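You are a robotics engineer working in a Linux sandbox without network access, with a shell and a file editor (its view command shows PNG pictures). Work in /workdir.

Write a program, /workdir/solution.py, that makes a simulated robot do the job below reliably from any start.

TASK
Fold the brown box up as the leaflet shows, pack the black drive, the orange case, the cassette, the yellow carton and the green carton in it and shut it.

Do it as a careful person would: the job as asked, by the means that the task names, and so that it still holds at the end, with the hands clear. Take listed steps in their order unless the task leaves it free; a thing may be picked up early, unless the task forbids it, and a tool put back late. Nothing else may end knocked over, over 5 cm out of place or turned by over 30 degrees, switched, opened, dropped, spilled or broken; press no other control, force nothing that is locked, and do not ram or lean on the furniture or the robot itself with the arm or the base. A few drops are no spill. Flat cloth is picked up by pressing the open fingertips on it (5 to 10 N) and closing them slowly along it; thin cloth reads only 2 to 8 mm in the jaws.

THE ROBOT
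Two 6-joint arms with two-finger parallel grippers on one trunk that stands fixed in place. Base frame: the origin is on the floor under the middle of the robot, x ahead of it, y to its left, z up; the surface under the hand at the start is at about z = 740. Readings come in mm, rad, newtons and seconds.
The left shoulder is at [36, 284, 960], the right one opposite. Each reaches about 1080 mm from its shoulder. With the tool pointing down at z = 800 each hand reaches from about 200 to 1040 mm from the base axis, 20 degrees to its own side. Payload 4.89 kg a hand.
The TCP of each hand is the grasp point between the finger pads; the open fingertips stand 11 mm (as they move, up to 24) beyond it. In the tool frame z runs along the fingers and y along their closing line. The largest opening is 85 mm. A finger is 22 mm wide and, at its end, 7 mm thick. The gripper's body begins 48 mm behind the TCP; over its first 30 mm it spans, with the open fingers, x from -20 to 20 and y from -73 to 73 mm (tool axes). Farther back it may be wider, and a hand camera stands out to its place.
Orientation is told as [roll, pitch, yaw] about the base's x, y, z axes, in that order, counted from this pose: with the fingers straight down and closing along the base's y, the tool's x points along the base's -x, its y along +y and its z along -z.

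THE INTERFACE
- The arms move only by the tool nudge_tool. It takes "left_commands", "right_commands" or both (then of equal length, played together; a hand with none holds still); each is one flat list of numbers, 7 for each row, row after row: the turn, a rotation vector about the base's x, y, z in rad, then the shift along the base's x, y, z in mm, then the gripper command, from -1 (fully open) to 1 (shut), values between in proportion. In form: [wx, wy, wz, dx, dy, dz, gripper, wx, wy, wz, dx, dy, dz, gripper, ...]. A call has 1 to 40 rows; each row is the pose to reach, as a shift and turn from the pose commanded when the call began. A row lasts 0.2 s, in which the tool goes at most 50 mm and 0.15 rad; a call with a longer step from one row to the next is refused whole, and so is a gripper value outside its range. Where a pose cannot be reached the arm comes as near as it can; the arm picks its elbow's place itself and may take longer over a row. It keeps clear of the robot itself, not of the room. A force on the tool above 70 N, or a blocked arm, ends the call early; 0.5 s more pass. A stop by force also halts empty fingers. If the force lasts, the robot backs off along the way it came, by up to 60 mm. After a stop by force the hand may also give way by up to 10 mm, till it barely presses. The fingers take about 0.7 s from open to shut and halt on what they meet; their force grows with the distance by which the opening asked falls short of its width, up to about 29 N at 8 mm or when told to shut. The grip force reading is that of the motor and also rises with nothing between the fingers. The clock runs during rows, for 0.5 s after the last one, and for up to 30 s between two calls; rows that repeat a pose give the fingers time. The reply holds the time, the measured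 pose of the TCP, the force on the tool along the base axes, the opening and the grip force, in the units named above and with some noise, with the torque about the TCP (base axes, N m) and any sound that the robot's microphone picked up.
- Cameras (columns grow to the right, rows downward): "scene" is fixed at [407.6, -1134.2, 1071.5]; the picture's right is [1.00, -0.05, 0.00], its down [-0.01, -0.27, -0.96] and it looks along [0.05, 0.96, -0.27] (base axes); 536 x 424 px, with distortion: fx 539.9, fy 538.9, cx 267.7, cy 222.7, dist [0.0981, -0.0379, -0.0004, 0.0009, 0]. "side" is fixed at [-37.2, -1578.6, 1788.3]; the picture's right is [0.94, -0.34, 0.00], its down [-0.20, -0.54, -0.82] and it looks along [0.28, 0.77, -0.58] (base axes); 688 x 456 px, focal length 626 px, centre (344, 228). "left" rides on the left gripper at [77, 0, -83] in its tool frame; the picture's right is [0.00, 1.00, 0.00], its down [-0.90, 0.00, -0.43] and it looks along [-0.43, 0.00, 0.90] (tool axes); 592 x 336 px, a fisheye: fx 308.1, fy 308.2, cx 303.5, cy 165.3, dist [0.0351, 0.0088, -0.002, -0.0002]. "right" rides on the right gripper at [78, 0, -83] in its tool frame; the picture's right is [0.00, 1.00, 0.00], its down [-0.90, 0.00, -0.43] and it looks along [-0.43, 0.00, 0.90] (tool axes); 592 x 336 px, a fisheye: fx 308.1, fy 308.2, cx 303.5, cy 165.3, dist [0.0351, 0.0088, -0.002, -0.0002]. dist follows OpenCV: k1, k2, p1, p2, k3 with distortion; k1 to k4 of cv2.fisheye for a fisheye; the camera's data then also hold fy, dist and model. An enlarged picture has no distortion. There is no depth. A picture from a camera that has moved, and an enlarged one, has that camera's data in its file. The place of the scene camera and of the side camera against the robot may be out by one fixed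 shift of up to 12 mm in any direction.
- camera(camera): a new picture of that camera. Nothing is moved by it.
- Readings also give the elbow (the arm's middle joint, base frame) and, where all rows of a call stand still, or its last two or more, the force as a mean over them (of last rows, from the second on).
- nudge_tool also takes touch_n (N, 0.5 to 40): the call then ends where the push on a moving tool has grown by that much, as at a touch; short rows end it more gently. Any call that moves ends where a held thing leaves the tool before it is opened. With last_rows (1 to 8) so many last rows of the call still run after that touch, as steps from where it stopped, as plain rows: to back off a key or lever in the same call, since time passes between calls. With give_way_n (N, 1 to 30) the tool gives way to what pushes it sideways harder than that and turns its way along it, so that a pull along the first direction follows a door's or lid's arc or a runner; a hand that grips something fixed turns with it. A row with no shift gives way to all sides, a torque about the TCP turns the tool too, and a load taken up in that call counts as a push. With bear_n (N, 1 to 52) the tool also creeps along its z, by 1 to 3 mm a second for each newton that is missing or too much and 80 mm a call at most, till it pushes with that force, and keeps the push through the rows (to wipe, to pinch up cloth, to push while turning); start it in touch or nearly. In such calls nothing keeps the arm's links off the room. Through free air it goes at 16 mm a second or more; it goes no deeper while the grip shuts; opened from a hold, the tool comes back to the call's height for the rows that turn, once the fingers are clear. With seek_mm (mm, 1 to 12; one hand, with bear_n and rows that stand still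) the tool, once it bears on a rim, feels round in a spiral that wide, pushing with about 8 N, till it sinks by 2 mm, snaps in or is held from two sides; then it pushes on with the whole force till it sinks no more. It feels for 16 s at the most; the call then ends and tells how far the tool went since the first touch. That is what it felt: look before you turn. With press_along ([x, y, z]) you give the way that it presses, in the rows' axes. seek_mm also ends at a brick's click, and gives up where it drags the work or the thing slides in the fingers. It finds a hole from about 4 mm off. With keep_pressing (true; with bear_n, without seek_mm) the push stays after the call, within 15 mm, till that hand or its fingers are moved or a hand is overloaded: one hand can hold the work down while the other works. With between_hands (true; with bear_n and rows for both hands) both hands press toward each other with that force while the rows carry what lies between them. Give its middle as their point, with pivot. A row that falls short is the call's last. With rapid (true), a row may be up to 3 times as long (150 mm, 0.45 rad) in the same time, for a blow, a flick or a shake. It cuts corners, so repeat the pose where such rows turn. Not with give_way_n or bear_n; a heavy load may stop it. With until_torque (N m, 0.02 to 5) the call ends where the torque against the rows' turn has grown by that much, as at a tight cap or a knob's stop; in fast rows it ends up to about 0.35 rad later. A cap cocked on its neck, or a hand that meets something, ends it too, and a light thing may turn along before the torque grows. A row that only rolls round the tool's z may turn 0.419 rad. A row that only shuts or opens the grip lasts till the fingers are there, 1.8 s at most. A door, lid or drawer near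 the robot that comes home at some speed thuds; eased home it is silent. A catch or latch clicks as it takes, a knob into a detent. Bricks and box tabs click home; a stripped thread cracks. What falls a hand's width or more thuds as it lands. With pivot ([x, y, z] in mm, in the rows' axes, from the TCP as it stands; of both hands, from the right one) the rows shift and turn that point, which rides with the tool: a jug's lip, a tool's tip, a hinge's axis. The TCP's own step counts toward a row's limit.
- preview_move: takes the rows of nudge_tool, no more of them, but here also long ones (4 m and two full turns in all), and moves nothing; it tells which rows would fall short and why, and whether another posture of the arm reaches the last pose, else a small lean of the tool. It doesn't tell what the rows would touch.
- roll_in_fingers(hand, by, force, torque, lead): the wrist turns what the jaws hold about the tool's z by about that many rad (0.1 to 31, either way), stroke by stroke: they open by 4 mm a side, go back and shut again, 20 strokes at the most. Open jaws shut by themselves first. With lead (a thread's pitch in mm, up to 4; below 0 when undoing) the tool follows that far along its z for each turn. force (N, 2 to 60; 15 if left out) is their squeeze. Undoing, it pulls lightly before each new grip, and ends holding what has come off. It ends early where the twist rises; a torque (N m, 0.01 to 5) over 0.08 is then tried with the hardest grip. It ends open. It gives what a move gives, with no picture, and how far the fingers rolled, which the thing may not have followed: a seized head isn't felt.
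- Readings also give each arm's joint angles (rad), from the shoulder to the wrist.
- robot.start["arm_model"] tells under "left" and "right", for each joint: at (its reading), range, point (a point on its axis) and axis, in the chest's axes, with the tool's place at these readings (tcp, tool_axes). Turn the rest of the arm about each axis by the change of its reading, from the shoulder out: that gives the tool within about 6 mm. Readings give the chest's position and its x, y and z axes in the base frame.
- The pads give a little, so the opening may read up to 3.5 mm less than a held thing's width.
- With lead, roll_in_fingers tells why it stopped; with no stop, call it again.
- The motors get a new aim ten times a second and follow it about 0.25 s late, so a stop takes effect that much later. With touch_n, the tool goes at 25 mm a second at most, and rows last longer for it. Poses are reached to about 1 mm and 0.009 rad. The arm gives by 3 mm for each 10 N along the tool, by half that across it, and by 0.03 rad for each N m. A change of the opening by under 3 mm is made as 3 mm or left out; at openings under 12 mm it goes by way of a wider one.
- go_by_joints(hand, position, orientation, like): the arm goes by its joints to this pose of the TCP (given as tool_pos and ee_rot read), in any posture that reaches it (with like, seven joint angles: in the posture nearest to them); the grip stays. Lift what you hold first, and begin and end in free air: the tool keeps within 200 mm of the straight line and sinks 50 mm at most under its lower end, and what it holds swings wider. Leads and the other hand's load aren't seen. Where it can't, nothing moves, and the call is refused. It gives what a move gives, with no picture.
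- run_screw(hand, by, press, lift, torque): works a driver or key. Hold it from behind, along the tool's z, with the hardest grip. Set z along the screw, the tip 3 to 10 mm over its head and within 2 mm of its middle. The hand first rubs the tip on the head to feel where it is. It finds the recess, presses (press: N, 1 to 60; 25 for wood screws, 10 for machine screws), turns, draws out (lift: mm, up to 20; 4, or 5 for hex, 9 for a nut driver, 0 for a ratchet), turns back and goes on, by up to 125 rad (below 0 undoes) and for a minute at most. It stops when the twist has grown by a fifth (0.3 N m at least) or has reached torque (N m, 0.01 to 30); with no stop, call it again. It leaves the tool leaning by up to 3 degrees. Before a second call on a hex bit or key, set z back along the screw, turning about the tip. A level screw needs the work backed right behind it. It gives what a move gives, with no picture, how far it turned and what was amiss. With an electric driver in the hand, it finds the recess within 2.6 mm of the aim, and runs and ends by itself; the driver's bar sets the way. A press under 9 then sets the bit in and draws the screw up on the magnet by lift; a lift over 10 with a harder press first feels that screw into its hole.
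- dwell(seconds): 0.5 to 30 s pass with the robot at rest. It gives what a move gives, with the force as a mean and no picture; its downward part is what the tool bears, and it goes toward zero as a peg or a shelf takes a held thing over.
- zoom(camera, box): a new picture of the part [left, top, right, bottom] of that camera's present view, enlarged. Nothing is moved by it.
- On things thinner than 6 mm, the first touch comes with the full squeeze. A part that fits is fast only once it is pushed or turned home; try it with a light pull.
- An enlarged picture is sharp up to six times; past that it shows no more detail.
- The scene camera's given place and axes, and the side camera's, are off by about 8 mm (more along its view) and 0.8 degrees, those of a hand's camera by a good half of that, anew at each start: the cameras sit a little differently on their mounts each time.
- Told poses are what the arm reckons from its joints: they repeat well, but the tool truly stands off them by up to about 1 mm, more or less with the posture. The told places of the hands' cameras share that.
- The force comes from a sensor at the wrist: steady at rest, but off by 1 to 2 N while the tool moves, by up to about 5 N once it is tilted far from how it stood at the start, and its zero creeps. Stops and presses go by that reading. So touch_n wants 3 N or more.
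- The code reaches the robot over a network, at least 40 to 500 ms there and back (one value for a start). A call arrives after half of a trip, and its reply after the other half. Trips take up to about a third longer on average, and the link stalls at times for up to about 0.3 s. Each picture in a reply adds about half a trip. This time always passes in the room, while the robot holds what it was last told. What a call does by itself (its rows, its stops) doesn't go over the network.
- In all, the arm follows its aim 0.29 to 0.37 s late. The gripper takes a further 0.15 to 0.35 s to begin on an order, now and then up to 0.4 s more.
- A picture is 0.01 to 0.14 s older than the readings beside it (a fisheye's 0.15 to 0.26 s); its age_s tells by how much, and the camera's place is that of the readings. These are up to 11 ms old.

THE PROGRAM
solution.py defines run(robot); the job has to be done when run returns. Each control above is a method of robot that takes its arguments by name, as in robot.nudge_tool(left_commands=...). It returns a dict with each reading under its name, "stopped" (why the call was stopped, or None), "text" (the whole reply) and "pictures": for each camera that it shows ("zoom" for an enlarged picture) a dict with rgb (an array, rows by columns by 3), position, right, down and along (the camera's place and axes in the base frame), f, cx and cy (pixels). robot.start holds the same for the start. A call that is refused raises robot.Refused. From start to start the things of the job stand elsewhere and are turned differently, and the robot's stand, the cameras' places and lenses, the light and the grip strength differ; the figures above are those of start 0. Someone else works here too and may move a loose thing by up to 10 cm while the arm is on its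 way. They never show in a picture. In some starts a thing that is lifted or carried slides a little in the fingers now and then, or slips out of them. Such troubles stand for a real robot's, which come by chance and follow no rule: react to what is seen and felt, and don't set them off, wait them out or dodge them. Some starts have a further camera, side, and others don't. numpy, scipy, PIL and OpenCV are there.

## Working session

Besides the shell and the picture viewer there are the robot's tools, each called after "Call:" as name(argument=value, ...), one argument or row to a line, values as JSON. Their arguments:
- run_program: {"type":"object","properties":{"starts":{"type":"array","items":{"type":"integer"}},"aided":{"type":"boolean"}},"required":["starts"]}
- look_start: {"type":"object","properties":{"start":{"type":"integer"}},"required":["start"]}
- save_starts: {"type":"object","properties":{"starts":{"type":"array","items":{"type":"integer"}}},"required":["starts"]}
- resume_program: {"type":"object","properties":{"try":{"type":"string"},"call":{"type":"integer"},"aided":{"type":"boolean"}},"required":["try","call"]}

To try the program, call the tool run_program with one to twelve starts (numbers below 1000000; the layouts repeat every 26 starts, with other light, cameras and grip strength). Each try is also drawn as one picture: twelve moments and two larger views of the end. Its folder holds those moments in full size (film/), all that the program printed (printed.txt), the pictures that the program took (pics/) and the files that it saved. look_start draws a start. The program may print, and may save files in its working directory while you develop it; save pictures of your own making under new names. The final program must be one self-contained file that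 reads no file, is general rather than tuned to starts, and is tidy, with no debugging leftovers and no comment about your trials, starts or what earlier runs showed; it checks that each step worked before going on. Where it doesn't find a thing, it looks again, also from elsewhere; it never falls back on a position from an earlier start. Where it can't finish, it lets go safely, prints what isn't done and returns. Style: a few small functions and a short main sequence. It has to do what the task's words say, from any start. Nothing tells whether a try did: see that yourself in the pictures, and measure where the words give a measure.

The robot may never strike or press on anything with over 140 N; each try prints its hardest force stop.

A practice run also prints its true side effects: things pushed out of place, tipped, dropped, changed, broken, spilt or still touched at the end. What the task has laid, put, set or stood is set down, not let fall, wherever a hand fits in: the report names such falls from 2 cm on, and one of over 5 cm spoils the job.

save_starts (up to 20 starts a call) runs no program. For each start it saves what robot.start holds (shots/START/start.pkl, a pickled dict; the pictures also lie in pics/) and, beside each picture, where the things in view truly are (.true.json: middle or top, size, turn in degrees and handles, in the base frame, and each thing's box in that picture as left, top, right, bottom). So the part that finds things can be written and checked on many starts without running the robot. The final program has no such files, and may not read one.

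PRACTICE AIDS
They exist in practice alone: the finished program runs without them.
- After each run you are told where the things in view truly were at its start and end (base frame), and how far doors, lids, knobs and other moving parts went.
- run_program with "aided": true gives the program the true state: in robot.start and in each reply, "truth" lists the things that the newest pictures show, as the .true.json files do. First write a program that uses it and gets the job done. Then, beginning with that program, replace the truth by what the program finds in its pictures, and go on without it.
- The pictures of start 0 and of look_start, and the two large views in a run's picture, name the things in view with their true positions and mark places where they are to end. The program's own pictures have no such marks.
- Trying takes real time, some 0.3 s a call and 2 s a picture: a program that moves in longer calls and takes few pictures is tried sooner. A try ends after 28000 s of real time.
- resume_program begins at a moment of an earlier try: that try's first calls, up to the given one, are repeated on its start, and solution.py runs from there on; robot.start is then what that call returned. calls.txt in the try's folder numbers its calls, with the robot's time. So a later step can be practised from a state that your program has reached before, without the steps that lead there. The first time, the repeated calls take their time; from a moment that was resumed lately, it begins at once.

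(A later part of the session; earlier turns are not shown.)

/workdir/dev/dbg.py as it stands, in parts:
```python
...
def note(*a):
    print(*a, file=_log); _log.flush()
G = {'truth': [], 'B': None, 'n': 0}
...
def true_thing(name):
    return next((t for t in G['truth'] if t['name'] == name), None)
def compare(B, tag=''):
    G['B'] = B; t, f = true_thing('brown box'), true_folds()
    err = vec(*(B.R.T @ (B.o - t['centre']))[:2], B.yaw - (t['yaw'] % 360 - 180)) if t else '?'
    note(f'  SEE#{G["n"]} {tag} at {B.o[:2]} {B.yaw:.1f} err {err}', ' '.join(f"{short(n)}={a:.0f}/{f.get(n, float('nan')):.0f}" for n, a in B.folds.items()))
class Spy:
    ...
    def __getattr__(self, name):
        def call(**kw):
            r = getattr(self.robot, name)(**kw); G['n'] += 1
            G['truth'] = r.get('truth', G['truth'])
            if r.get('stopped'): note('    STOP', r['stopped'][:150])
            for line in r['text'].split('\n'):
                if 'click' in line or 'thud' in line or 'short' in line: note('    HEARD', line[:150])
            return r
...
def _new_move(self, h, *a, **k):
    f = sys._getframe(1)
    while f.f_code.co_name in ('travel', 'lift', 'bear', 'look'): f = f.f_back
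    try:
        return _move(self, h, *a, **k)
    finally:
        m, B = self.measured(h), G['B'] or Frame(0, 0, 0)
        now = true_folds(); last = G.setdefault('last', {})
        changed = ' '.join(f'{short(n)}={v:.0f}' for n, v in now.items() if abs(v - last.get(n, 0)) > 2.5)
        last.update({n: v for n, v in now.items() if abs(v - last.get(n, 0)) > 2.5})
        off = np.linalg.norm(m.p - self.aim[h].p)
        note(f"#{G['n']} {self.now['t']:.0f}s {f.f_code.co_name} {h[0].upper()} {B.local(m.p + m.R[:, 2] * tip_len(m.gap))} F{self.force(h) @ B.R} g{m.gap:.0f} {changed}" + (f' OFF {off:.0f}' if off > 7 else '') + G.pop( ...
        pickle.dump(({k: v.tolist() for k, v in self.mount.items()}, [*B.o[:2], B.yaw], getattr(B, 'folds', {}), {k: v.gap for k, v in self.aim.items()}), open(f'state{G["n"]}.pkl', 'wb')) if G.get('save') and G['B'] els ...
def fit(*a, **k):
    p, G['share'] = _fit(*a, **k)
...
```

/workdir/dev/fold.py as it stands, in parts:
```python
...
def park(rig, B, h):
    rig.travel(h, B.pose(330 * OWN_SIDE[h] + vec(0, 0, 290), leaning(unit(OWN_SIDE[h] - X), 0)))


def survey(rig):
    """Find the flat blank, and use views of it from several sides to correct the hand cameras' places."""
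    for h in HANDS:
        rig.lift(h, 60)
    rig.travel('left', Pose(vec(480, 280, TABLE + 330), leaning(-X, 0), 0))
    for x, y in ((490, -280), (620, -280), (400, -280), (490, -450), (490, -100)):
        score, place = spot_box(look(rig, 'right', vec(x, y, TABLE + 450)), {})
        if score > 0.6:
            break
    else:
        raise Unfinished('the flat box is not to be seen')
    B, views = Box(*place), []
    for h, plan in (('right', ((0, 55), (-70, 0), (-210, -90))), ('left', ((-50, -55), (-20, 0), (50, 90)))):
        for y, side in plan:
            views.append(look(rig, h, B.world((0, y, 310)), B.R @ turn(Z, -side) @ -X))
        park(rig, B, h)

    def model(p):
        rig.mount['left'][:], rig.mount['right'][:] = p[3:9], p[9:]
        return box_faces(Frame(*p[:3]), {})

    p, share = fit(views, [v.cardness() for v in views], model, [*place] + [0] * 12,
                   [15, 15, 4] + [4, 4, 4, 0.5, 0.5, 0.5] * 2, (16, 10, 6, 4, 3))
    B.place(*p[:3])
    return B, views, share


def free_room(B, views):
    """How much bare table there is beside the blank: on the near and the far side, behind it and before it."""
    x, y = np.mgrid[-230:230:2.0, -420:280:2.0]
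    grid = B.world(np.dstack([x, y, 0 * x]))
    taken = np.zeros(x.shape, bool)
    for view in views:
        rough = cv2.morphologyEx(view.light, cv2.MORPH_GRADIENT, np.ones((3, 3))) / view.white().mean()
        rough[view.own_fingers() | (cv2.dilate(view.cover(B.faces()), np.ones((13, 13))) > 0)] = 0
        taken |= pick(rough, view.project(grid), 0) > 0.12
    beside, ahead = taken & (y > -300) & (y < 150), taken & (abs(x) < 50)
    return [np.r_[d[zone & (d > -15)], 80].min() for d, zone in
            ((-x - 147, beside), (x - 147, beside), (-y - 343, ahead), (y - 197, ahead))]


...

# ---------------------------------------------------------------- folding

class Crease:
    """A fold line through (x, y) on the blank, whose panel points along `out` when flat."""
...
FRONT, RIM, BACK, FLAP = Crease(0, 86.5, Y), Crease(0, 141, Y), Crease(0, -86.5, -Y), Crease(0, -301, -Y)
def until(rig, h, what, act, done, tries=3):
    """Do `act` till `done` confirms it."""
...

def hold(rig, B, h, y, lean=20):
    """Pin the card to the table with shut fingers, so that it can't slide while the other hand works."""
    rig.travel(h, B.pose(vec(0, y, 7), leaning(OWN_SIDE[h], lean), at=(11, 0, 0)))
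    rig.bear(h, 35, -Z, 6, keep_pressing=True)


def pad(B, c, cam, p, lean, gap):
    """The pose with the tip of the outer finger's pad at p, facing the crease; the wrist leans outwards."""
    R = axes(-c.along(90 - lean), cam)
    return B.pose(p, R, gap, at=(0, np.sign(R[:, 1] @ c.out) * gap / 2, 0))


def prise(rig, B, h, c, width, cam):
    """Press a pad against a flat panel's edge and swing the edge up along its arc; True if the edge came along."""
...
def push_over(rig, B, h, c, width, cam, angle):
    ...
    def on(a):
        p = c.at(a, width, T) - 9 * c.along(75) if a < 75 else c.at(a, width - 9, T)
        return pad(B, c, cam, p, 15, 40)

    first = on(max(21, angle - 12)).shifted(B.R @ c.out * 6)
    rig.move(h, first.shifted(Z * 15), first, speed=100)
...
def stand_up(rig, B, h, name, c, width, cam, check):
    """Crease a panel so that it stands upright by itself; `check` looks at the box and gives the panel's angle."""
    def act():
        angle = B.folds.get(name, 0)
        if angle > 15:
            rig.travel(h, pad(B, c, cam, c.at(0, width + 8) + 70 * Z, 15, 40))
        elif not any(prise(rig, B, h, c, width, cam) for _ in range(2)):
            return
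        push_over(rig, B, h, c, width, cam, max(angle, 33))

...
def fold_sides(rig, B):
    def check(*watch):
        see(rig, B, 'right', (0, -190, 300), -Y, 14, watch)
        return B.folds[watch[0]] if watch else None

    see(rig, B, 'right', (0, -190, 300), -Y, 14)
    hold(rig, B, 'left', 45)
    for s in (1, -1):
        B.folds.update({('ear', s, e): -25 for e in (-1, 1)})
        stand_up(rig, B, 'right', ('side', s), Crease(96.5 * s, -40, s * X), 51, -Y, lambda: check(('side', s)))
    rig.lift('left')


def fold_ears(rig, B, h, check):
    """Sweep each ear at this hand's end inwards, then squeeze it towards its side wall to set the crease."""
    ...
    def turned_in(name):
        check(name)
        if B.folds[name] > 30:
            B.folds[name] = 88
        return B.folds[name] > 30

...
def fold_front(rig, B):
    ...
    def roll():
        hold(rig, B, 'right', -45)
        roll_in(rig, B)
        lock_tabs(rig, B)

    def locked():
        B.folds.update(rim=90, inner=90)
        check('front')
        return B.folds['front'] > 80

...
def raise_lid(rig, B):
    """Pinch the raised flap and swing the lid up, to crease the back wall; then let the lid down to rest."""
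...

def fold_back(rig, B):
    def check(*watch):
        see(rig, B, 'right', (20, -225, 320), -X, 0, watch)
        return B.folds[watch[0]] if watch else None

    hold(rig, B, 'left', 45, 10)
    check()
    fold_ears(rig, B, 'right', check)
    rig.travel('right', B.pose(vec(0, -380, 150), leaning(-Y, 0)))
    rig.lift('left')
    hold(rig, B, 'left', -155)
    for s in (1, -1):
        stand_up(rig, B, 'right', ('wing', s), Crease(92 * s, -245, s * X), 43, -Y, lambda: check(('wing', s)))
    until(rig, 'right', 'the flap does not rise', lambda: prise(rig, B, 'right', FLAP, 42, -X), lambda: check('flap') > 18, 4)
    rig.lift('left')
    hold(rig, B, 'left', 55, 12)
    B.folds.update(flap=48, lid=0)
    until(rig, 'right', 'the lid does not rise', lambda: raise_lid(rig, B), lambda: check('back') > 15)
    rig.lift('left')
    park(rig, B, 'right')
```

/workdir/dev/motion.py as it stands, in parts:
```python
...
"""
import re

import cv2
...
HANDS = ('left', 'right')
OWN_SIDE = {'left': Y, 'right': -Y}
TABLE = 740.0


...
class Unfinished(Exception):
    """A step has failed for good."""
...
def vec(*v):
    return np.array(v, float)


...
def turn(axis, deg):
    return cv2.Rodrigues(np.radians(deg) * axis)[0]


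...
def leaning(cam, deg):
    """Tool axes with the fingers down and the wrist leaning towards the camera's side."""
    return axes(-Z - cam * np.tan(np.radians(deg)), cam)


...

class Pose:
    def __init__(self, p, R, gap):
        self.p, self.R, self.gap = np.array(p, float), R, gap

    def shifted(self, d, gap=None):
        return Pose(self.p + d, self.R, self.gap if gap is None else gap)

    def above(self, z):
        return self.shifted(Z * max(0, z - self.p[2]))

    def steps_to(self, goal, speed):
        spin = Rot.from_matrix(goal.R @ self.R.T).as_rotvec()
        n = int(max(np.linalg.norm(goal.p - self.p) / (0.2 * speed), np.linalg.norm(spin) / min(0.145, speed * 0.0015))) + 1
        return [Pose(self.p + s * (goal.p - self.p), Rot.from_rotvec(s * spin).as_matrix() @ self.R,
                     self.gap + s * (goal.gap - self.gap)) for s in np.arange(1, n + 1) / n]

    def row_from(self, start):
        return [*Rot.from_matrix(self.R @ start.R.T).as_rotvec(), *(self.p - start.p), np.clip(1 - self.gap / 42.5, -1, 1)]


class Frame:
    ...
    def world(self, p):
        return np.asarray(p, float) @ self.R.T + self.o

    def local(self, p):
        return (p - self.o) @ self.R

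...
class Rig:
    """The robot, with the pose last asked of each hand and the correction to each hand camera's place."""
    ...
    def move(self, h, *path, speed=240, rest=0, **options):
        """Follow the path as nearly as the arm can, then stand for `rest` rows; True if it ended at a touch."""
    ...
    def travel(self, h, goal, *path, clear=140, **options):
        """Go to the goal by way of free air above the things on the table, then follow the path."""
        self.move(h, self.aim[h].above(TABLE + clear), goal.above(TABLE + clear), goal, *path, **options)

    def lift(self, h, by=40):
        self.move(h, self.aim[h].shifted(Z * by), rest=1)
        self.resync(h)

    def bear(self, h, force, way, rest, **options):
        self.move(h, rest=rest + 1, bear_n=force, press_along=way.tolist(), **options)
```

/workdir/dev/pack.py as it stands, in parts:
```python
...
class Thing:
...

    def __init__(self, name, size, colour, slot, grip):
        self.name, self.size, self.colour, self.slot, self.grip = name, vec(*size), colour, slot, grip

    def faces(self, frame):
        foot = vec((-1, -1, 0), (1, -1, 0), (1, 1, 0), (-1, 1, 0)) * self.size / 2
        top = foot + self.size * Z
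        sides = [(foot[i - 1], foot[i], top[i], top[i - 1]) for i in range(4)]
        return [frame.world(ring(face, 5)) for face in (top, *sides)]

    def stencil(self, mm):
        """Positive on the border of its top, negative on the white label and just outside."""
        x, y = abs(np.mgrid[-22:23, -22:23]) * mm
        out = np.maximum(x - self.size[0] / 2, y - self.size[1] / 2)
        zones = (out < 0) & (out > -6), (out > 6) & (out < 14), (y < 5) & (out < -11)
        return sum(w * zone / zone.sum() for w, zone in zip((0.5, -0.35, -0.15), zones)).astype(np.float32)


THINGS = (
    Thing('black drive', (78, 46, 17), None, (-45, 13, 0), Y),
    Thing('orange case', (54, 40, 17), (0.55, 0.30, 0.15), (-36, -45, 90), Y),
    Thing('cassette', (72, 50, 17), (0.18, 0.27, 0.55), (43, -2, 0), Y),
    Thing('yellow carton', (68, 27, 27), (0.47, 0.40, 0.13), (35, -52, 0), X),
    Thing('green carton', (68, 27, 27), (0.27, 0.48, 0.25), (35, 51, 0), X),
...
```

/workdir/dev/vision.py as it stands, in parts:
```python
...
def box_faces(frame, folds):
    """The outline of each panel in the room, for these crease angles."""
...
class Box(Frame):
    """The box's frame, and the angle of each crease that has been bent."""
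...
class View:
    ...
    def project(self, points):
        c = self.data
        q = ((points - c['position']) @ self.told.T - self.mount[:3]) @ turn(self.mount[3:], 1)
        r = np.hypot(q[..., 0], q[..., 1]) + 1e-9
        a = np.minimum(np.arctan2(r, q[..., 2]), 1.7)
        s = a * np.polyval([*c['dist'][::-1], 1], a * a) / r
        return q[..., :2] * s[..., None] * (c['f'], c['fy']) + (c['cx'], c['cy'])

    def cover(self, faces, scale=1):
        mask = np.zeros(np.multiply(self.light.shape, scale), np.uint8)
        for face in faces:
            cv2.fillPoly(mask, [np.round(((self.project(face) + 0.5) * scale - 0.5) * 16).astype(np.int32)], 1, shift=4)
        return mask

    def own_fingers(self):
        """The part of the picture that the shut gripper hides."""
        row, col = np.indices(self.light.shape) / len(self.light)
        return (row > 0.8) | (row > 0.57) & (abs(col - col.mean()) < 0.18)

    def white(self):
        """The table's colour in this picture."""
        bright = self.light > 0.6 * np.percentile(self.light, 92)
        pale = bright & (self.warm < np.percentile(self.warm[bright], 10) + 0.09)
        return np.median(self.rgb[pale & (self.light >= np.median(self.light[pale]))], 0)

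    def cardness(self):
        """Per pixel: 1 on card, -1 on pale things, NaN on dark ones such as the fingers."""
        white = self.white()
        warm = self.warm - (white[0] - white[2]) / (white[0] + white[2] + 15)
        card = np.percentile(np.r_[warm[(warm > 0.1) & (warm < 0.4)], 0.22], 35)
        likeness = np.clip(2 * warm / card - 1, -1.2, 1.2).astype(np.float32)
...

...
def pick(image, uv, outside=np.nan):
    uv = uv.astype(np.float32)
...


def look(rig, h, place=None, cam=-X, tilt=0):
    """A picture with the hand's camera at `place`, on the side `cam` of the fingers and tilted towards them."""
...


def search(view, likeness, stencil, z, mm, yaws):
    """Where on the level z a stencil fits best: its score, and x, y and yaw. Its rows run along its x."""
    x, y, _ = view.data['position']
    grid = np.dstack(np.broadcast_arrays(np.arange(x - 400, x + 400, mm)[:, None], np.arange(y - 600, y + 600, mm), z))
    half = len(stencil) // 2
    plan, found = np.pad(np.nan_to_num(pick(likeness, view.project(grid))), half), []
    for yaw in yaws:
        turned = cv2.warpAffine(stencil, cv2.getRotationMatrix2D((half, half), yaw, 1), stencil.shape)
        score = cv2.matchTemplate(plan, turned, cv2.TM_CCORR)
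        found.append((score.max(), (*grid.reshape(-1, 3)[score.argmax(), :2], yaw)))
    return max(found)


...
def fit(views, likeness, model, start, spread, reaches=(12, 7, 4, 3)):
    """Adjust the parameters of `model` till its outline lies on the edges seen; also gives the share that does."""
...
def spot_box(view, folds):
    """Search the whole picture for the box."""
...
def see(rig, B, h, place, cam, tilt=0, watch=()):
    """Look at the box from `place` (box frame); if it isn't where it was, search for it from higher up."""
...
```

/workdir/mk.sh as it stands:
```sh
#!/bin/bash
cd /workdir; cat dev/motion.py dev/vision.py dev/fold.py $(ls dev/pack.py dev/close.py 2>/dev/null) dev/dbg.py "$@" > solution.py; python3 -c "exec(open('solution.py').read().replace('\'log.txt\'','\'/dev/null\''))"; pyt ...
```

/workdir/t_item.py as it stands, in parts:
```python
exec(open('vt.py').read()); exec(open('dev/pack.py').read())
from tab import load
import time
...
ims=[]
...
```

```bash
cd /workdir && python3 - <<'E'
s=open('dev/motion.py').read()
s=s.replace("TABLE = 740.0\n","SHOULDER = {h: 60 * X + 420 * OWN_SIDE[h] for h in HANDS}\nTABLE = 740.0\n")
s=s.replace('''class Pose:
''','''def strain(h, wrist):
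    """How far these places of the wrist lie outside the ring that the arm reaches well."""
    r = np.linalg.norm((wrist - SHOULDER[h])[..., :2], axis=-1)
    return np.max([0 * r, 292 - r, r - 890, 250 - wrist[..., 0]], 0)


class Pose:
''',1)
s=s.replace("import re\n","import itertools\nimport re\n")
open('dev/motion.py','w').write(s)

s=open('dev/vision.py').read()
s=s.replace('''def search(view, likeness, stencil, z, mm, yaws):
    """Where on the level z a stencil fits best: its score, and x, y and yaw. Its rows run along its x."""
    x, y, _ = view.data['position']
    grid = np.dstack(np.broadcast_arrays(np.arange(x - 400, x + 400, mm)[:, None], np.arange(y - 600, y + 600, mm), z))
    half = len(stencil) // 2
''','''def level(z, mm):
    """A grid of points at the height z over the whole table; its rows run along x."""
    return np.dstack(np.broadcast_arrays(np.arange(100, 900, mm)[:, None], np.arange(-800, 500, mm), z))


def search(view, likeness, stencil, z, mm, yaws):
    """Where on the level z a stencil fits best: its score, and x, y and yaw."""
    grid, half = level(z, mm), len(stencil) // 2
''')
open('dev/vision.py','w').write(s)

s=open('dev/fold.py').read()
a=s.index('def survey('); b=s.index('# ---------------------------------------------------------------- folding')
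s=s[:a]+'''def survey(rig):
    """Find the flat blank, and use views of it from several sides to correct the hand cameras' places."""
    for h in HANDS:
        rig.lift(h, 60)
    rig.travel('left', Pose(vec(480, 280, TABLE + 330), leaning(-X, 0), 0))
    for x, y in ((490, -280), (620, -280), (400, -280), (490, -450), (490, -100)):
        views = [look(rig, 'right', vec(x, y, TABLE + 450))]
        score, place = spot_box(views[0], {})
        if score > 0.6:
            break
    else:
        raise Unfinished('the flat box is not to be seen')
    B = Box(*place)
    for h, plan in (('right', ((0, 0, 55, 0), (60, -70, 0, 0), (0, -210, -90, 0))),
                    ('left', ((-45, -10, -55, 22), (-50, 30, 0, 16), (0, 140, 90, 16)))):
        for x, y, side, tilt in plan:
            views.append(look(rig, h, B.world((x, y, 310)), B.R @ turn(Z, -side) @ -X, tilt))
        park(rig, B, h)

    def model(p):
        rig.mount['left'][:], rig.mount['right'][:] = p[3:9], p[9:]
        return box_faces(Frame(*p[:3]), {})

    p, share = fit(views[1:], [v.cardness() for v in views[1:]], model, [*place] + [0] * 12,
                   [15, 15, 4] + [4, 4, 4, 0.5, 0.5, 0.5] * 2, (16, 10, 6, 4, 3))
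    B.place(*p[:3])
    return B, views, share


def map_room(B, views):
    """A function that tells how far points on the table lie from the nearest thing other than the box."""
    grid, taken = level(TABLE, 3), False
    for view in views:
        rough = cv2.morphologyEx(view.light, cv2.MORPH_GRADIENT, np.ones((3, 3))) / view.white().mean()
        rough[view.own_fingers() | (cv2.dilate(view.cover(B.faces()), np.ones((11, 11))) > 0)] = 0
        taken = taken | (pick(rough, view.project(grid), 0) > 0.12)
    distance = 3 * cv2.distanceTransform(np.uint8(~taken), cv2.DIST_L2, 5)
    return lambda points: pick(distance, (points - grid[0, 0])[None, :, 1::-1] / 3, 0)[0]


def best_place(B, room, fingers, work):
    """The nearest place for the box with room round it and at `fingers`, and each hand's `work` in its reach."""
    outline = B.local(np.concatenate(B.faces()))[:, :2]
    points = [*outline[(outline[:, 0] > -50) | (outline[:, 1] > 100)],
              *(p + vec(*d) for p in fingers for d in itertools.product((-6, 0, 6), repeat=2))]
    points, work = np.array(points) @ (X, Y), {h: np.array(work[h]) @ (X, Y) for h in HANDS}
    start = p = vec(*B.o[:2], B.yaw)

    def cost(q):
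        F = Frame(*q)
        faults = np.concatenate([np.maximum(0, 9 - room(F.world(points))), *(strain(h, F.world(work[h])) for h in HANDS)])
        return faults @ faults + np.linalg.norm((q - start) * (1, 1, 3))

    steps = np.array(list(itertools.product((0, -3, 3), (0, -3, 3), (0, -1, 1) if B.folds else (0,))))
    for _ in range(80):
        p = min(p + steps, key=cost)
    return Frame(*p)


def slide(rig, B, goal):
    """Drag the flat blank under the fingertips, or the box by its front wall."""
    def on_wall(frame, gap):
        return frame.pose(vec(0, 82.5, 25), leaning(-X, 0)).shifted(0, gap)

    if B.folds:
        rig.travel('left', on_wall(B, 50))
        rig.move('left', on_wall(B, 0), rest=2)
        rig.move('left', on_wall(goal, 0), speed=70)
        rig.move('left', on_wall(goal, 50), rest=2)
    else:
        rig.travel('left', B.pose(vec(0, 50, 8), leaning(-X, 0), 85))
        rig.bear('left', 9, -Z, 8)
        rig.move('left', rig.aim['left'].shifted(1.2 * (goal.o - B.o)), speed=30, bear_n=9)
    rig.lift('left', 50)
    B.place(*goal.o[:2], goal.yaw)


def make_room(rig, B, room, fingers, **work):
    for _ in range(3):
        goal = best_place(B, room, fingers, work)
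        if np.linalg.norm(goal.world((0, -200, 0)) - B.world((0, -200, 0))) < 5:
            return
        park(rig, B, 'right')
        slide(rig, B, goal)
        see(rig, B, 'left', (-30, 30, 300), -X, 12)


'''+s[b:]
s=s.replace('''        return pad(B, c, cam, p, 15, 40)

    first''','''        return pad(B, c, cam, p, np.interp(a, (25, 105), (2, 15)), 60)

    first''')
s=s.replace("c.at(0, width + 8) + 70 * Z, 15, 40))","c.at(0, width + 8) + 70 * Z, 2, 60))")
s=s.replace('''def hold(rig, B, h, y, lean=20):
    """Pin the card to the table with shut fingers, so that it can't slide while the other hand works."""
    rig.travel(h, B.pose(vec(0, y, 7), leaning(OWN_SIDE[h], lean), at=(11, 0, 0)))
    rig.bear(h, 35, -Z, 6, keep_pressing=True)
''','''def hold(rig, B, h, y, lean=20, check=lambda: None):
    """Pin the card to the table with shut fingers, so that it can't slide; again if `check` finds it elsewhere."""
    for _ in range(3):
        was = B.o
        rig.travel(h, B.pose(vec(0, y, 7), leaning(OWN_SIDE[h], lean), at=(11, 0, 0)))
        rig.bear(h, 35, -Z, 6, keep_pressing=True)
        check()
        if np.linalg.norm(B.o - was) < 12:
            return
        rig.lift(h)
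''')
s=s.replace('''    see(rig, B, 'right', (0, -190, 300), -Y, 14)
    hold(rig, B, 'left', 45)
''','''    hold(rig, B, 'left', 45, 20, check)
''')
s=s.replace('''        if B.folds[name] > 30:
            B.folds[name] = 88
        return B.folds[name] > 30''','''        if B.folds[name] > 15:
            B.folds[name] = 88
        return B.folds[name] > 15''')
s=s.replace('''    hold(rig, B, 'right', -45)
    check()
''','''    hold(rig, B, 'right', -45, 20, check)
''').replace("return B.folds['front'] > 80","return B.folds['front'] > 72")
a=s.index('def fold_back(')
s=s[:a]+'''def fold_back(rig, B, room):
    def check(*watch):
        see(rig, B, 'right', (20, -225, 320), -X, 0, watch)
        return B.folds[watch[0]] if watch else None

    def fold_wing(s):
        hold(rig, B, 'left', -155, 20, check)
        stand_up(rig, B, 'right', ('wing', s), Crease(92 * s, -245, s * X), 43, -Y, lambda: check(('wing', s)))

    make_room(rig, B, room, [(156, -124), (154, -245), (-85, 105), (85, 105)], left=[(0, -72)], right=[(-152, -124)])
    hold(rig, B, 'left', 45, 10, check)
    fold_ears(rig, B, 'right', check)
    rig.travel('right', B.pose(vec(0, -330, 200), leaning(-Y, 0)))
    rig.lift('left')
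    fold_wing(1)
    rig.lift('left')
    make_room(rig, B, room, [(0, -362), (-85, 105), (85, 105)], left=[(0, -72), (60, -55)], right=[(-116, -245)])
    fold_wing(-1)
    until(rig, 'right', 'the flap does not rise', lambda: prise(rig, B, 'right', FLAP, 42, -X), lambda: check('flap') > 18, 4)
    rig.lift('left')
    hold(rig, B, 'left', 55, 12)
    B.folds.update(flap=48, lid=0)
    until(rig, 'right', 'the lid does not rise', lambda: raise_lid(rig, B), lambda: check('back') > 15)
    rig.lift('left')
    park(rig, B, 'right')


def fold(rig, B, room):
    make_room(rig, B, room, [(166, -40), (0, 214)], left=[(-122, 124), (152, 124), (94, 56)], right=[(-128, -40)])
    fold_sides(rig, B)
    fold_front(rig, B)
    fold_back(rig, B, room)
'''
open('dev/fold.py','w').write(s)

s=open('dev/pack.py').read()
s=s.replace('''    def stencil(self, mm):''','''    def grasp(self, frame, lean):
        """The pose of the hand that holds it when it stands at this frame."""
        cam = np.cross(self.grip, Z)
        cam *= np.sign(frame.R @ cam @ (Y - X))
        return frame.pose(Z * (self.size[2] - 12 + 0.19 * abs(lean)), leaning(cam, lean), self.width)

    def stencil(self, mm):''')
s=s.replace("colour, slot, grip\n","colour, slot, grip\n        self.width = self.size @ grip\n")
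s+='''

def find(rig, thing, near):
    """Look for the thing round the point `near`, then from above each part of the table."""
    for x, y in (near[:2], (470, 190), (470, 50), (470, -90), (470, -230), (400, 300)):
        at = spot_thing(look(rig, 'left', vec(max(x, 400), y, TABLE + 340), Y, 10), thing)
        if at:
            return at
    raise Unfinished(f'the {thing.name} is not to be seen')


def holding(rig, thing):
    return abs(rig.now['left_finger_gap'] - thing.width) < 6


def take(rig, thing, at):
    """Look again from close above, then grip the thing; gives where it stood and the hand's lean, or None."""
    def wrist(lean):
        pose = thing.grasp(at, lean)
        return pose.p - 242 * pose.R[:, 2]

    lean = min((0, 8, -8, 16, -16, 24, -24), key=lambda a: strain('left', wrist(a)))
    rig.travel('left', thing.grasp(at, lean).shifted(Z * 110, 85), rest=2)
    at = spot_thing(look(rig, 'left'), thing)
    if at is None:
        return None
    pose = thing.grasp(at, lean).shifted(0, thing.width + 12)
    rig.move('left', pose.above(TABLE + 110), pose.shifted(Z * 33))
    rig.move('left', pose, speed=25, touch_n=5)
    if rig.aim['left'].p[2] < pose.p[2] + 5:
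        rig.move('left', rig.aim['left'].shifted(0, thing.width - 12), rest=2)
        rig.lift('left', 25)
    return (at, lean) if holding(rig, thing) and rig.aim['left'].gap < thing.width else None


def lower(rig, thing, frame, lean):
    """Carry the thing to the frame and lower it till it stands; True unless it met something on the way down."""
    pose = thing.grasp(frame, lean).shifted(0, rig.aim['left'].gap)
    rig.travel('left', pose.shifted(Z * 62), clear=100, speed=160, rest=1)
    if holding(rig, thing):
        rig.move('left', pose, speed=25, touch_n=5)
    return rig.aim['left'].p[2] < pose.p[2] + 6


def pack(rig, B, thing, near):
    """Put the thing in its place in the box, looking for it first round `near`; gives where it was found."""
    first = None
    for _ in range(6):
        at = find(rig, thing, near)
        first = first or at
        x, y, yaw = thing.slot
        slot = Frame(*B.world((x, y, 0))[:2], B.yaw + yaw, TABLE + 2 * T)
        if np.linalg.norm(at.o - slot.o) < 8 and abs((at.yaw - slot.yaw + 90) % 180 - 90) < 8:
            return first.o
        near, held = at.o, take(rig, thing, at)
        if held and lower(rig, thing, slot, held[1]):
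            near = slot.o
        elif held and holding(rig, thing):
            lower(rig, thing, *held)
        rig.move('left', rig.aim['left'].shifted(0, thing.width + 8), rest=2)
        rig.lift('left', 70)
    raise Unfinished(f'the {thing.name} is not in its place')
'''
open('dev/pack.py','w').write(s)

s=open('dev/dbg.py').read()
s=s.replace("if 'click' in line or 'thud' in line or 'short' in line","if 'click' in line or 'thud' in line or 'short by' in line")
s=s.replace("        off = np.linalg.norm(m.p - self.aim[h].p)\n","""        off = np.linalg.norm(m.p - self.aim[h].p)
        t = true_thing(G.get('thing'))
        if t and f.f_code.co_name in ('take', 'lower', 'pack'): G['extra'] = f" thing {B.local(vec(*t['centre']))} yaw {(t['yaw'] - 90 - B.yaw + 45) % 180 - 45:.0f} tilt {t['tilt']}"
""")
s+='''
_spot, _search, _survey = spot_thing, search, survey
def search(*a):
    r = _search(*a); G['score'] = r[0]; return r
def spot_thing(view, thing):
    at = _spot(view, thing); t = true_thing(thing.name); G['thing'] = thing.name
    err = f"err {at.o[:2] - t['centre'][:2]} {(at.yaw - t['yaw'] + 180) % 180 - 90:.1f} z{at.o[2] - t['foot_top_z'][0]:.1f}" if at and t else f"{'NOT FOUND' if not at else ''} true {t and t['centre']}"
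    note(f"  SPOT#{G['n']} {thing.name} {G['score']:.2f} {G['share']:.2f} {err}")
    keep(view, f"{thing.name[:3]}")
    return at
def keep(view, tag):
    d = dict(view.data); d['rgb'] = cv2.imencode('.png', d['rgb'])[1]
    pickle.dump((d, view.mount.copy(), G['truth']), open(f"view{G['n']:03d}_{tag}.pkl", 'wb'))
def survey(rig):
    B, views, share = _survey(rig)
    note('survey', share, rig.mount); compare(B)
    for i, v in enumerate(views): keep(v, f'survey{i}')
    return B, views, share
_best = best_place
def best_place(B, room, fingers, work):
    F = _best(B, room, fingers, work)
    note(f'  PLACE {B.o[:2]} {B.yaw:.0f} -> {F.o[:2]} {F.yaw:.0f} room', room(F.world(np.array(fingers) @ (X, Y))), 'strain', [strain(h, F.world(np.array(work[h]) @ (X, Y))) for h in HANDS])
    return F
'''
open('dev/dbg.py','w').write(s)
E
cat > dev/m_flat.py <<'E'

def run(robot):
    rig = Rig(robot)
    B, views, share = survey(rig)
    room = map_room(B, views)
    make_room(rig, B, room, [(166, -40), (0, 214)], left=[(-122, 124), (152, 124), (94, 56)], right=[(-128, -40)])
    near = B.world((0, 330, 0))
    for thing in THINGS:
        near = pack(rig, B, thing, near)
E
./mk.sh dev/m_flat.py; python3 t_item.py | head -3; nproc
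```

```text
1 0.89/0.96 e  3   0 | 0.82/1.00 e  2   0 | 0.83/0.89 e  4   0 | 0.76/1.00 e  4  -1 | 0.84/1.00 e  3  -0
2 0.93/0.95 e  1   1 | 0.79/1.00 e  1   1 | 0.82/1.00 e  2  -1 | 0.75/1.00 e  1   1 | 0.81/1.00 e  1   0
8 0.80/0.94 e  9   0 | 0.74/0.93 e  8   0 | 0.77/0.99 e  9   0 | 0.80/1.00 e  9  -0 | 0.69/1.00 e  8   0
2
```

Call:
run_program(
  starts=[0,2,4,6,8,10,16,17,19,22,24,25],
  aided=true,
)

```text
start 0: the program crashed; ended at 160 s after 91 calls; force stops 0; side effects: none; picture: runs/028_start0/film.png
truly, at the start (base frame, mm): brown box middle [410.0, -282.0, 741.0], turned 157.0 degrees; black drive middle [498.0, 90.0, 752.0], turned -87.0 degrees; brown box inside top [409.0, -284.0, 743.0], turned 157.0 degrees; orange case middle [510.0, 8.0, 752.0], turned -95.0 degrees; cassette middle [360.0, 12.0, 752.0], turned -88.0 degrees; yellow carton middle [360.0, 95.0, 757.0], turned -94.0 degrees; green carton middle [436.0, 30.0, 757.0], turned 2.0 degrees; box leaflet middle [735.0, -479.0, 873.0], turned -84.0 degrees; green audio plug middle [691.0, 160.0, 751.0], turned 90.0 degrees; red audio plug middle [691.0, 204.0, 751.0], turned 90.0 degrees; green audio plug middle [741.0, 184.0, 751.0], turned 90.0 degrees; blue audio plug middle [691.0, 248.0, 751.0], turned 90.0 degrees; red audio plug middle [741.0, 228.0, 751.0], turned 90.0 degrees; green audio lead middle [611.0, 174.0, 746.0]; audio lead tray middle [650.0, 238.0, 745.0], turned -90.0 degrees; red audio lead middle [611.0, 218.0, 746.0]
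truly, at the end (base frame, mm): brown box middle [421.0, -267.0, 741.0], turned 157.0 degrees; black drive middle [386.0, -237.0, 751.0], turned -113.0 degrees; brown box inside top [421.0, -269.0, 743.0], turned 157.0 degrees; orange case middle [369.0, -294.0, 751.0], turned 157.0 degrees; cassette middle [460.0, -286.0, 751.0], turned -113.0 degrees; yellow carton middle [360.0, 95.0, 757.0], turned -94.0 degrees; green carton middle [436.0, 30.0, 757.0], turned 2.0 degrees; brown box left side middle [534.0, -315.0, 742.0], turned to 0.1 degrees (shut 90.0, open 0.0); brown box back wall middle [378.0, -371.0, 742.0], turned to 0.1 degrees (shut 90.0, open 0.0); brown box left back ear middle [490.0, -418.0, 742.0], turned to 0.1 degrees (shut 90.0, open 0.0); brown box front wall middle [465.0, -164.0, 742.0], turned to 0.0 degrees (shut 90.0, open 0.0); brown box left front ear middle [577.0, -211.0, 742.0], turned to 0.0 degrees (shut 90.0, open 0.0); brown box right side middle [309.0, -220.0, 742.0], turned to 0.0 degrees (shut 90.0, open 0.0); brown box wall top middle [476.0, -137.0, 742.0], turned to 0.0 degrees (shut 90.0, open 0.0); brown box right back ear middle [265.0, -323.0, 742.0], turned to 0.0 degrees (shut 90.0, open 0.0); brown box lid middle [336.0, -469.0, 742.0], turned to -0.1 degrees (shut 90.0, open 0.0)
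truly, parts that move: brown box left side turns from 90 (shut) to 0 (open) degrees: 0 at the start, 0 to 0.1 on the way, 0.1 at the end; brown box left front ear turns from 90 (shut) to 0 (open) degrees: -0 at the start, -0 to -0 on the way, 0 at the end; brown box front wall turns from 90 (shut) to 0 (open) degrees: -0 at the start, -0 to -0 on the way, 0 at the end; brown box wall top turns from 90 (shut) to 0 (open) degrees: -0 at the start, -0 to -0 on the way, 0 at the end; brown box back wall turns from 90 (shut) to 0 (open) degrees: -0 at the start, -0 to 0.1 on the way, 0.1 at the end; brown box left back ear turns from 90 (shut) to 0 (open) degrees: 0 at the start, 0 to 0.1 on the way, 0.1 at the end; brown box right side turns from 90 (shut) to 0 (open) degrees: 0 at the start, 0 to 0 on the way, 0 at the end; brown box right back ear turns from 90 (shut) to 0 (open) degrees: 0 at the start, 0 to 0 on the way, 0 at the end
Traceback (most recent call last):
  File "solution.py", line 918, in run
    near = pack(rig, B, thing, near)
  File "solution.py", line 811, in pack
    at = find(rig, thing, near)
  File "solution.py", line 768, in find
    at = spot_thing(look(rig, 'left', vec(max(x, 400), y, TABLE + 340), Y, 10), thing)
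                    ~~~~^^^^^^^^^^^^^^^^^^^^^^^^^^^^^^^^^^^^^^^^^^^^^^^^^^^^^^
  File "solution.py", line 281, in look
    rig.travel(h, Pose(place - R @ vec(77, 0, -83), R, 0), rest=2)
    ~~~~~~~~~~^^^^^^^^^^^^^^^^^^^^^^^^^^^^^^^^^^^^^^^^^^^^^^^^^^^^
  File "solution.py", line 147, in travel
    self.move(h, self.aim[h].above(TABLE + clear), goal.above(TABLE + clear), goal, *path, **options)
    ~~~~~~~~~^^^^^^^^^^^^^^^^^^^^^^^^^^^^^^^^^^^^^^^^^^^^^^^^^^^^^^^^^^^^^^^^^^^^^^^^^^^^^^^^^^^^^^^^
  File "solution.py", line 865, in _new_move
    return _move(self, h, *a, **k)
  File "solution.py", line 143, in move
    raise Snag('out of reach')
<run_path>.Snag: out of reach

start 2: the program crashed; ended at 131 s after 73 calls; force stops 0; side effects: none; picture: runs/028_start2/film.png
truly, at the start (base frame, mm): brown box middle [421.0, -126.0, 741.0], turned 160.0 degrees; black drive middle [448.0, 240.0, 752.0], turned -87.0 degrees; brown box inside top [421.0, -128.0, 743.0], turned 160.0 degrees; orange case middle [460.0, 158.0, 752.0], turned -95.0 degrees; cassette middle [310.0, 162.0, 752.0], turned -88.0 degrees; yellow carton middle [310.0, 245.0, 757.0], turned -94.0 degrees; green carton middle [386.0, 180.0, 757.0], turned 2.0 degrees; brown box left front ear middle [575.0, -63.0, 741.0], turned to -0.0 degrees (shut 90.0, open 0.0); brown box left side middle [536.0, -169.0, 741.0], turned to 0.0 degrees (shut 90.0, open 0.0); brown box front wall middle [460.0, -21.0, 741.0], turned to -0.0 degrees (shut 90.0, open 0.0); brown box wall top middle [471.0, 6.0, 741.0], turned to -0.0 degrees (shut 90.0, open 0.0); brown box inner wall middle [480.0, 33.0, 741.0], turned to -0.0 degrees (shut 90.0, open 0.0); red audio plug middle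 [691.0, 378.0, 751.0], turned 90.0 degrees; red audio plug middle [641.0, 354.0, 751.0], turned 90.0 degrees; blue audio plug middle [641.0, 398.0, 751.0], turned 90.0 degrees; green audio plug middle [691.0, 334.0, 751.0], turned 90.0 degrees
truly, at the end (base frame, mm): brown box middle [417.0, -126.0, 742.0], turned 160.0 degrees; black drive middle [448.0, 240.0, 752.0], turned -87.0 degrees; brown box inside top [416.0, -128.0, 743.0], turned 160.0 degrees; orange case middle [460.0, 158.0, 752.0], turned -95.0 degrees; cassette middle [310.0, 162.0, 752.0], turned -88.0 degrees; yellow carton middle [310.0, 245.0, 757.0], turned -94.0 degrees; green carton middle [386.0, 180.0, 757.0], turned 2.0 degrees; rushes tray middle [380.0, 200.0, 745.0], turned -90.0 degrees; green audio lead middle [561.0, 324.0, 746.0]; red audio lead middle [561.0, 368.0, 746.0]; green audio plug middle [641.0, 310.0, 751.0], turned 90.0 degrees; blue audio lead middle [561.0, 412.0, 746.0]; brown box inner wall middle [476.0, 33.0, 742.0], turned to 0.0 degrees (shut 90.0, open 0.0); audio lead tray middle [600.0, 388.0, 745.0], turned -90.0 degrees; red audio plug middle [641.0, 354.0, 751.0], turned 90.0 degrees; brown box lid flap middle [306.0, -428.0, 741.0], turned to -0.0 degrees (shut 90.0, open 0.0)
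truly, parts that move: brown box left front ear turns from 90 (shut) to 0 (open) degrees: -0 at the start, -0 to -0 on the way, 0 at the end; brown box left side turns from 90 (shut) to 0 (open) degrees: 0 at the start, 0 to 0 on the way, 0 at the end; brown box front wall turns from 90 (shut) to 0 (open) degrees: -0 at the start, -0 to -0 on the way, -0 at the end; brown box wall top turns from 90 (shut) to 0 (open) degrees: -0 at the start, -0 to -0 on the way, 0 at the end; brown box inner wall turns from 90 (shut) to 0 (open) degrees: -0 at the start, -0 to -0 on the way, 0 at the end; brown box left back ear turns from 90 (shut) to 0 (open) degrees: 0 at the start, 0 to 0 on the way, 0 at the end; brown box back wall turns from 90 (shut) to 0 (open) degrees: -0 at the start, -0 to -0 on the way, 0 at the end; brown box right front ear turns from 90 (shut) to 0 (open) degrees: -0 at the start, -0 to -0 on the way, 0 at the end
Traceback (most recent call last):
  File "solution.py", line 918, in run
    near = pack(rig, B, thing, near)
  File "solution.py", line 824, in pack
    raise Unfinished(f'the {thing.name} is not in its place')
<run_path>.Unfinished: the black drive is not in its place

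start 4: the program crashed; ended at 73 s after 39 calls; force stops 0; side effects: none; picture: runs/028_start4/film.png
truly, at the start (base frame, mm): brown box middle [349.0, -161.0, 741.0], turned -170.0 degrees; black drive middle [366.0, 150.0, 752.0], turned 174.0 degrees; brown box inside top [349.0, -162.0, 743.0], turned -170.0 degrees; orange case middle [283.0, 152.0, 752.0], turned 166.0 degrees; cassette middle [311.0, 299.0, 752.0], turned 173.0 degrees; yellow carton middle [393.0, 286.0, 757.0], turned 167.0 degrees; green carton middle [317.0, 221.0, 757.0], turned -97.0 degrees; yellow audio lead middle [561.0, 406.0, 746.0]; blue audio lead middle [561.0, 362.0, 746.0]; yellow audio plug middle [641.0, 392.0, 751.0], turned 90.0 degrees; red audio lead middle [561.0, 318.0, 746.0]; audio lead tray middle [600.0, 338.0, 745.0], turned -90.0 degrees; blue audio plug middle [641.0, 348.0, 751.0], turned 90.0 degrees; brown box left front ear middle [451.0, -29.0, 741.0], turned to -0.0 degrees (shut 90.0, open 0.0); yellow audio plug middle [691.0, 416.0, 751.0], turned 90.0 degrees; brown box left side middle [469.0, -140.0, 741.0], turned to 0.0 degrees (shut 90.0, open 0.0)
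truly, at the end (base frame, mm): brown box middle [386.0, -158.0, 741.0], turned -173.0 degrees; black drive middle [366.0, 150.0, 752.0], turned 174.0 degrees; brown box inside top [386.0, -160.0, 743.0], turned -173.0 degrees; orange case middle [283.0, 152.0, 752.0], turned 166.0 degrees; cassette middle [311.0, 299.0, 752.0], turned 173.0 degrees; yellow carton middle [393.0, 286.0, 757.0], turned 167.0 degrees; green carton middle [317.0, 221.0, 757.0], turned -97.0 degrees; rushes tray middle [338.0, 224.0, 745.0], turned 171.0 degrees; green audio lead middle [561.0, 274.0, 746.0]; red audio lead middle [561.0, 318.0, 746.0]; blue audio lead middle [561.0, 362.0, 746.0]; brown box lid flap middle [427.0, -477.0, 741.0], turned to 0.0 degrees (shut 90.0, open 0.0); audio lead tray middle [600.0, 338.0, 745.0], turned -90.0 degrees; yellow audio lead middle [561.0, 406.0, 746.0]; brown box lid middle [414.0, -376.0, 742.0], turned to -0.0 degrees (shut 90.0, open 0.0); green audio plug middle [641.0, 260.0, 751.0], turned 90.0 degrees
truly, parts that move: brown box left front ear turns from 90 (shut) to 0 (open) degrees: -0 at the start, -0 to -0 on the way, 0 at the end; brown box left side turns from 90 (shut) to 0 (open) degrees: 0 at the start, 0 to 0 on the way, 0 at the end; brown box left back ear turns from 90 (shut) to 0 (open) degrees: 0 at the start, 0 to 0 on the way, 0 at the end; brown box left lid wing turns from 90 (shut) to 0 (open) degrees: 0 at the start, 0 to 0.1 on the way, 0.1 at the end; brown box back wall turns from 90 (shut) to 0 (open) degrees: -0 at the start, -0 to -0 on the way, 0 at the end; brown box front wall turns from 90 (shut) to 0 (open) degrees: -0 at the start, -0 to -0 on the way, -0 at the end; brown box right side turns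 from 90 (shut) to 0 (open) degrees: 0 at the start, 0 to 0.2 on the way, 0.2 at the end; brown box right back ear turns from 90 (shut) to 0 (open) degrees: 0 at the start, 0 to 0 on the way, 0 at the end
Traceback (most recent call last):
  File "solution.py", line 918, in run
    near = pack(rig, B, thing, near)
  File "solution.py", line 811, in pack
    at = find(rig, thing, near)
  File "solution.py", line 771, in find
    raise Unfinished(f'the {thing.name} is not to be seen')
<run_path>.Unfinished: the black drive is not to be seen

start 6: the program crashed; ended at 89 s after 45 calls; force stops 0; side effects: none; picture: runs/028_start6/film.png
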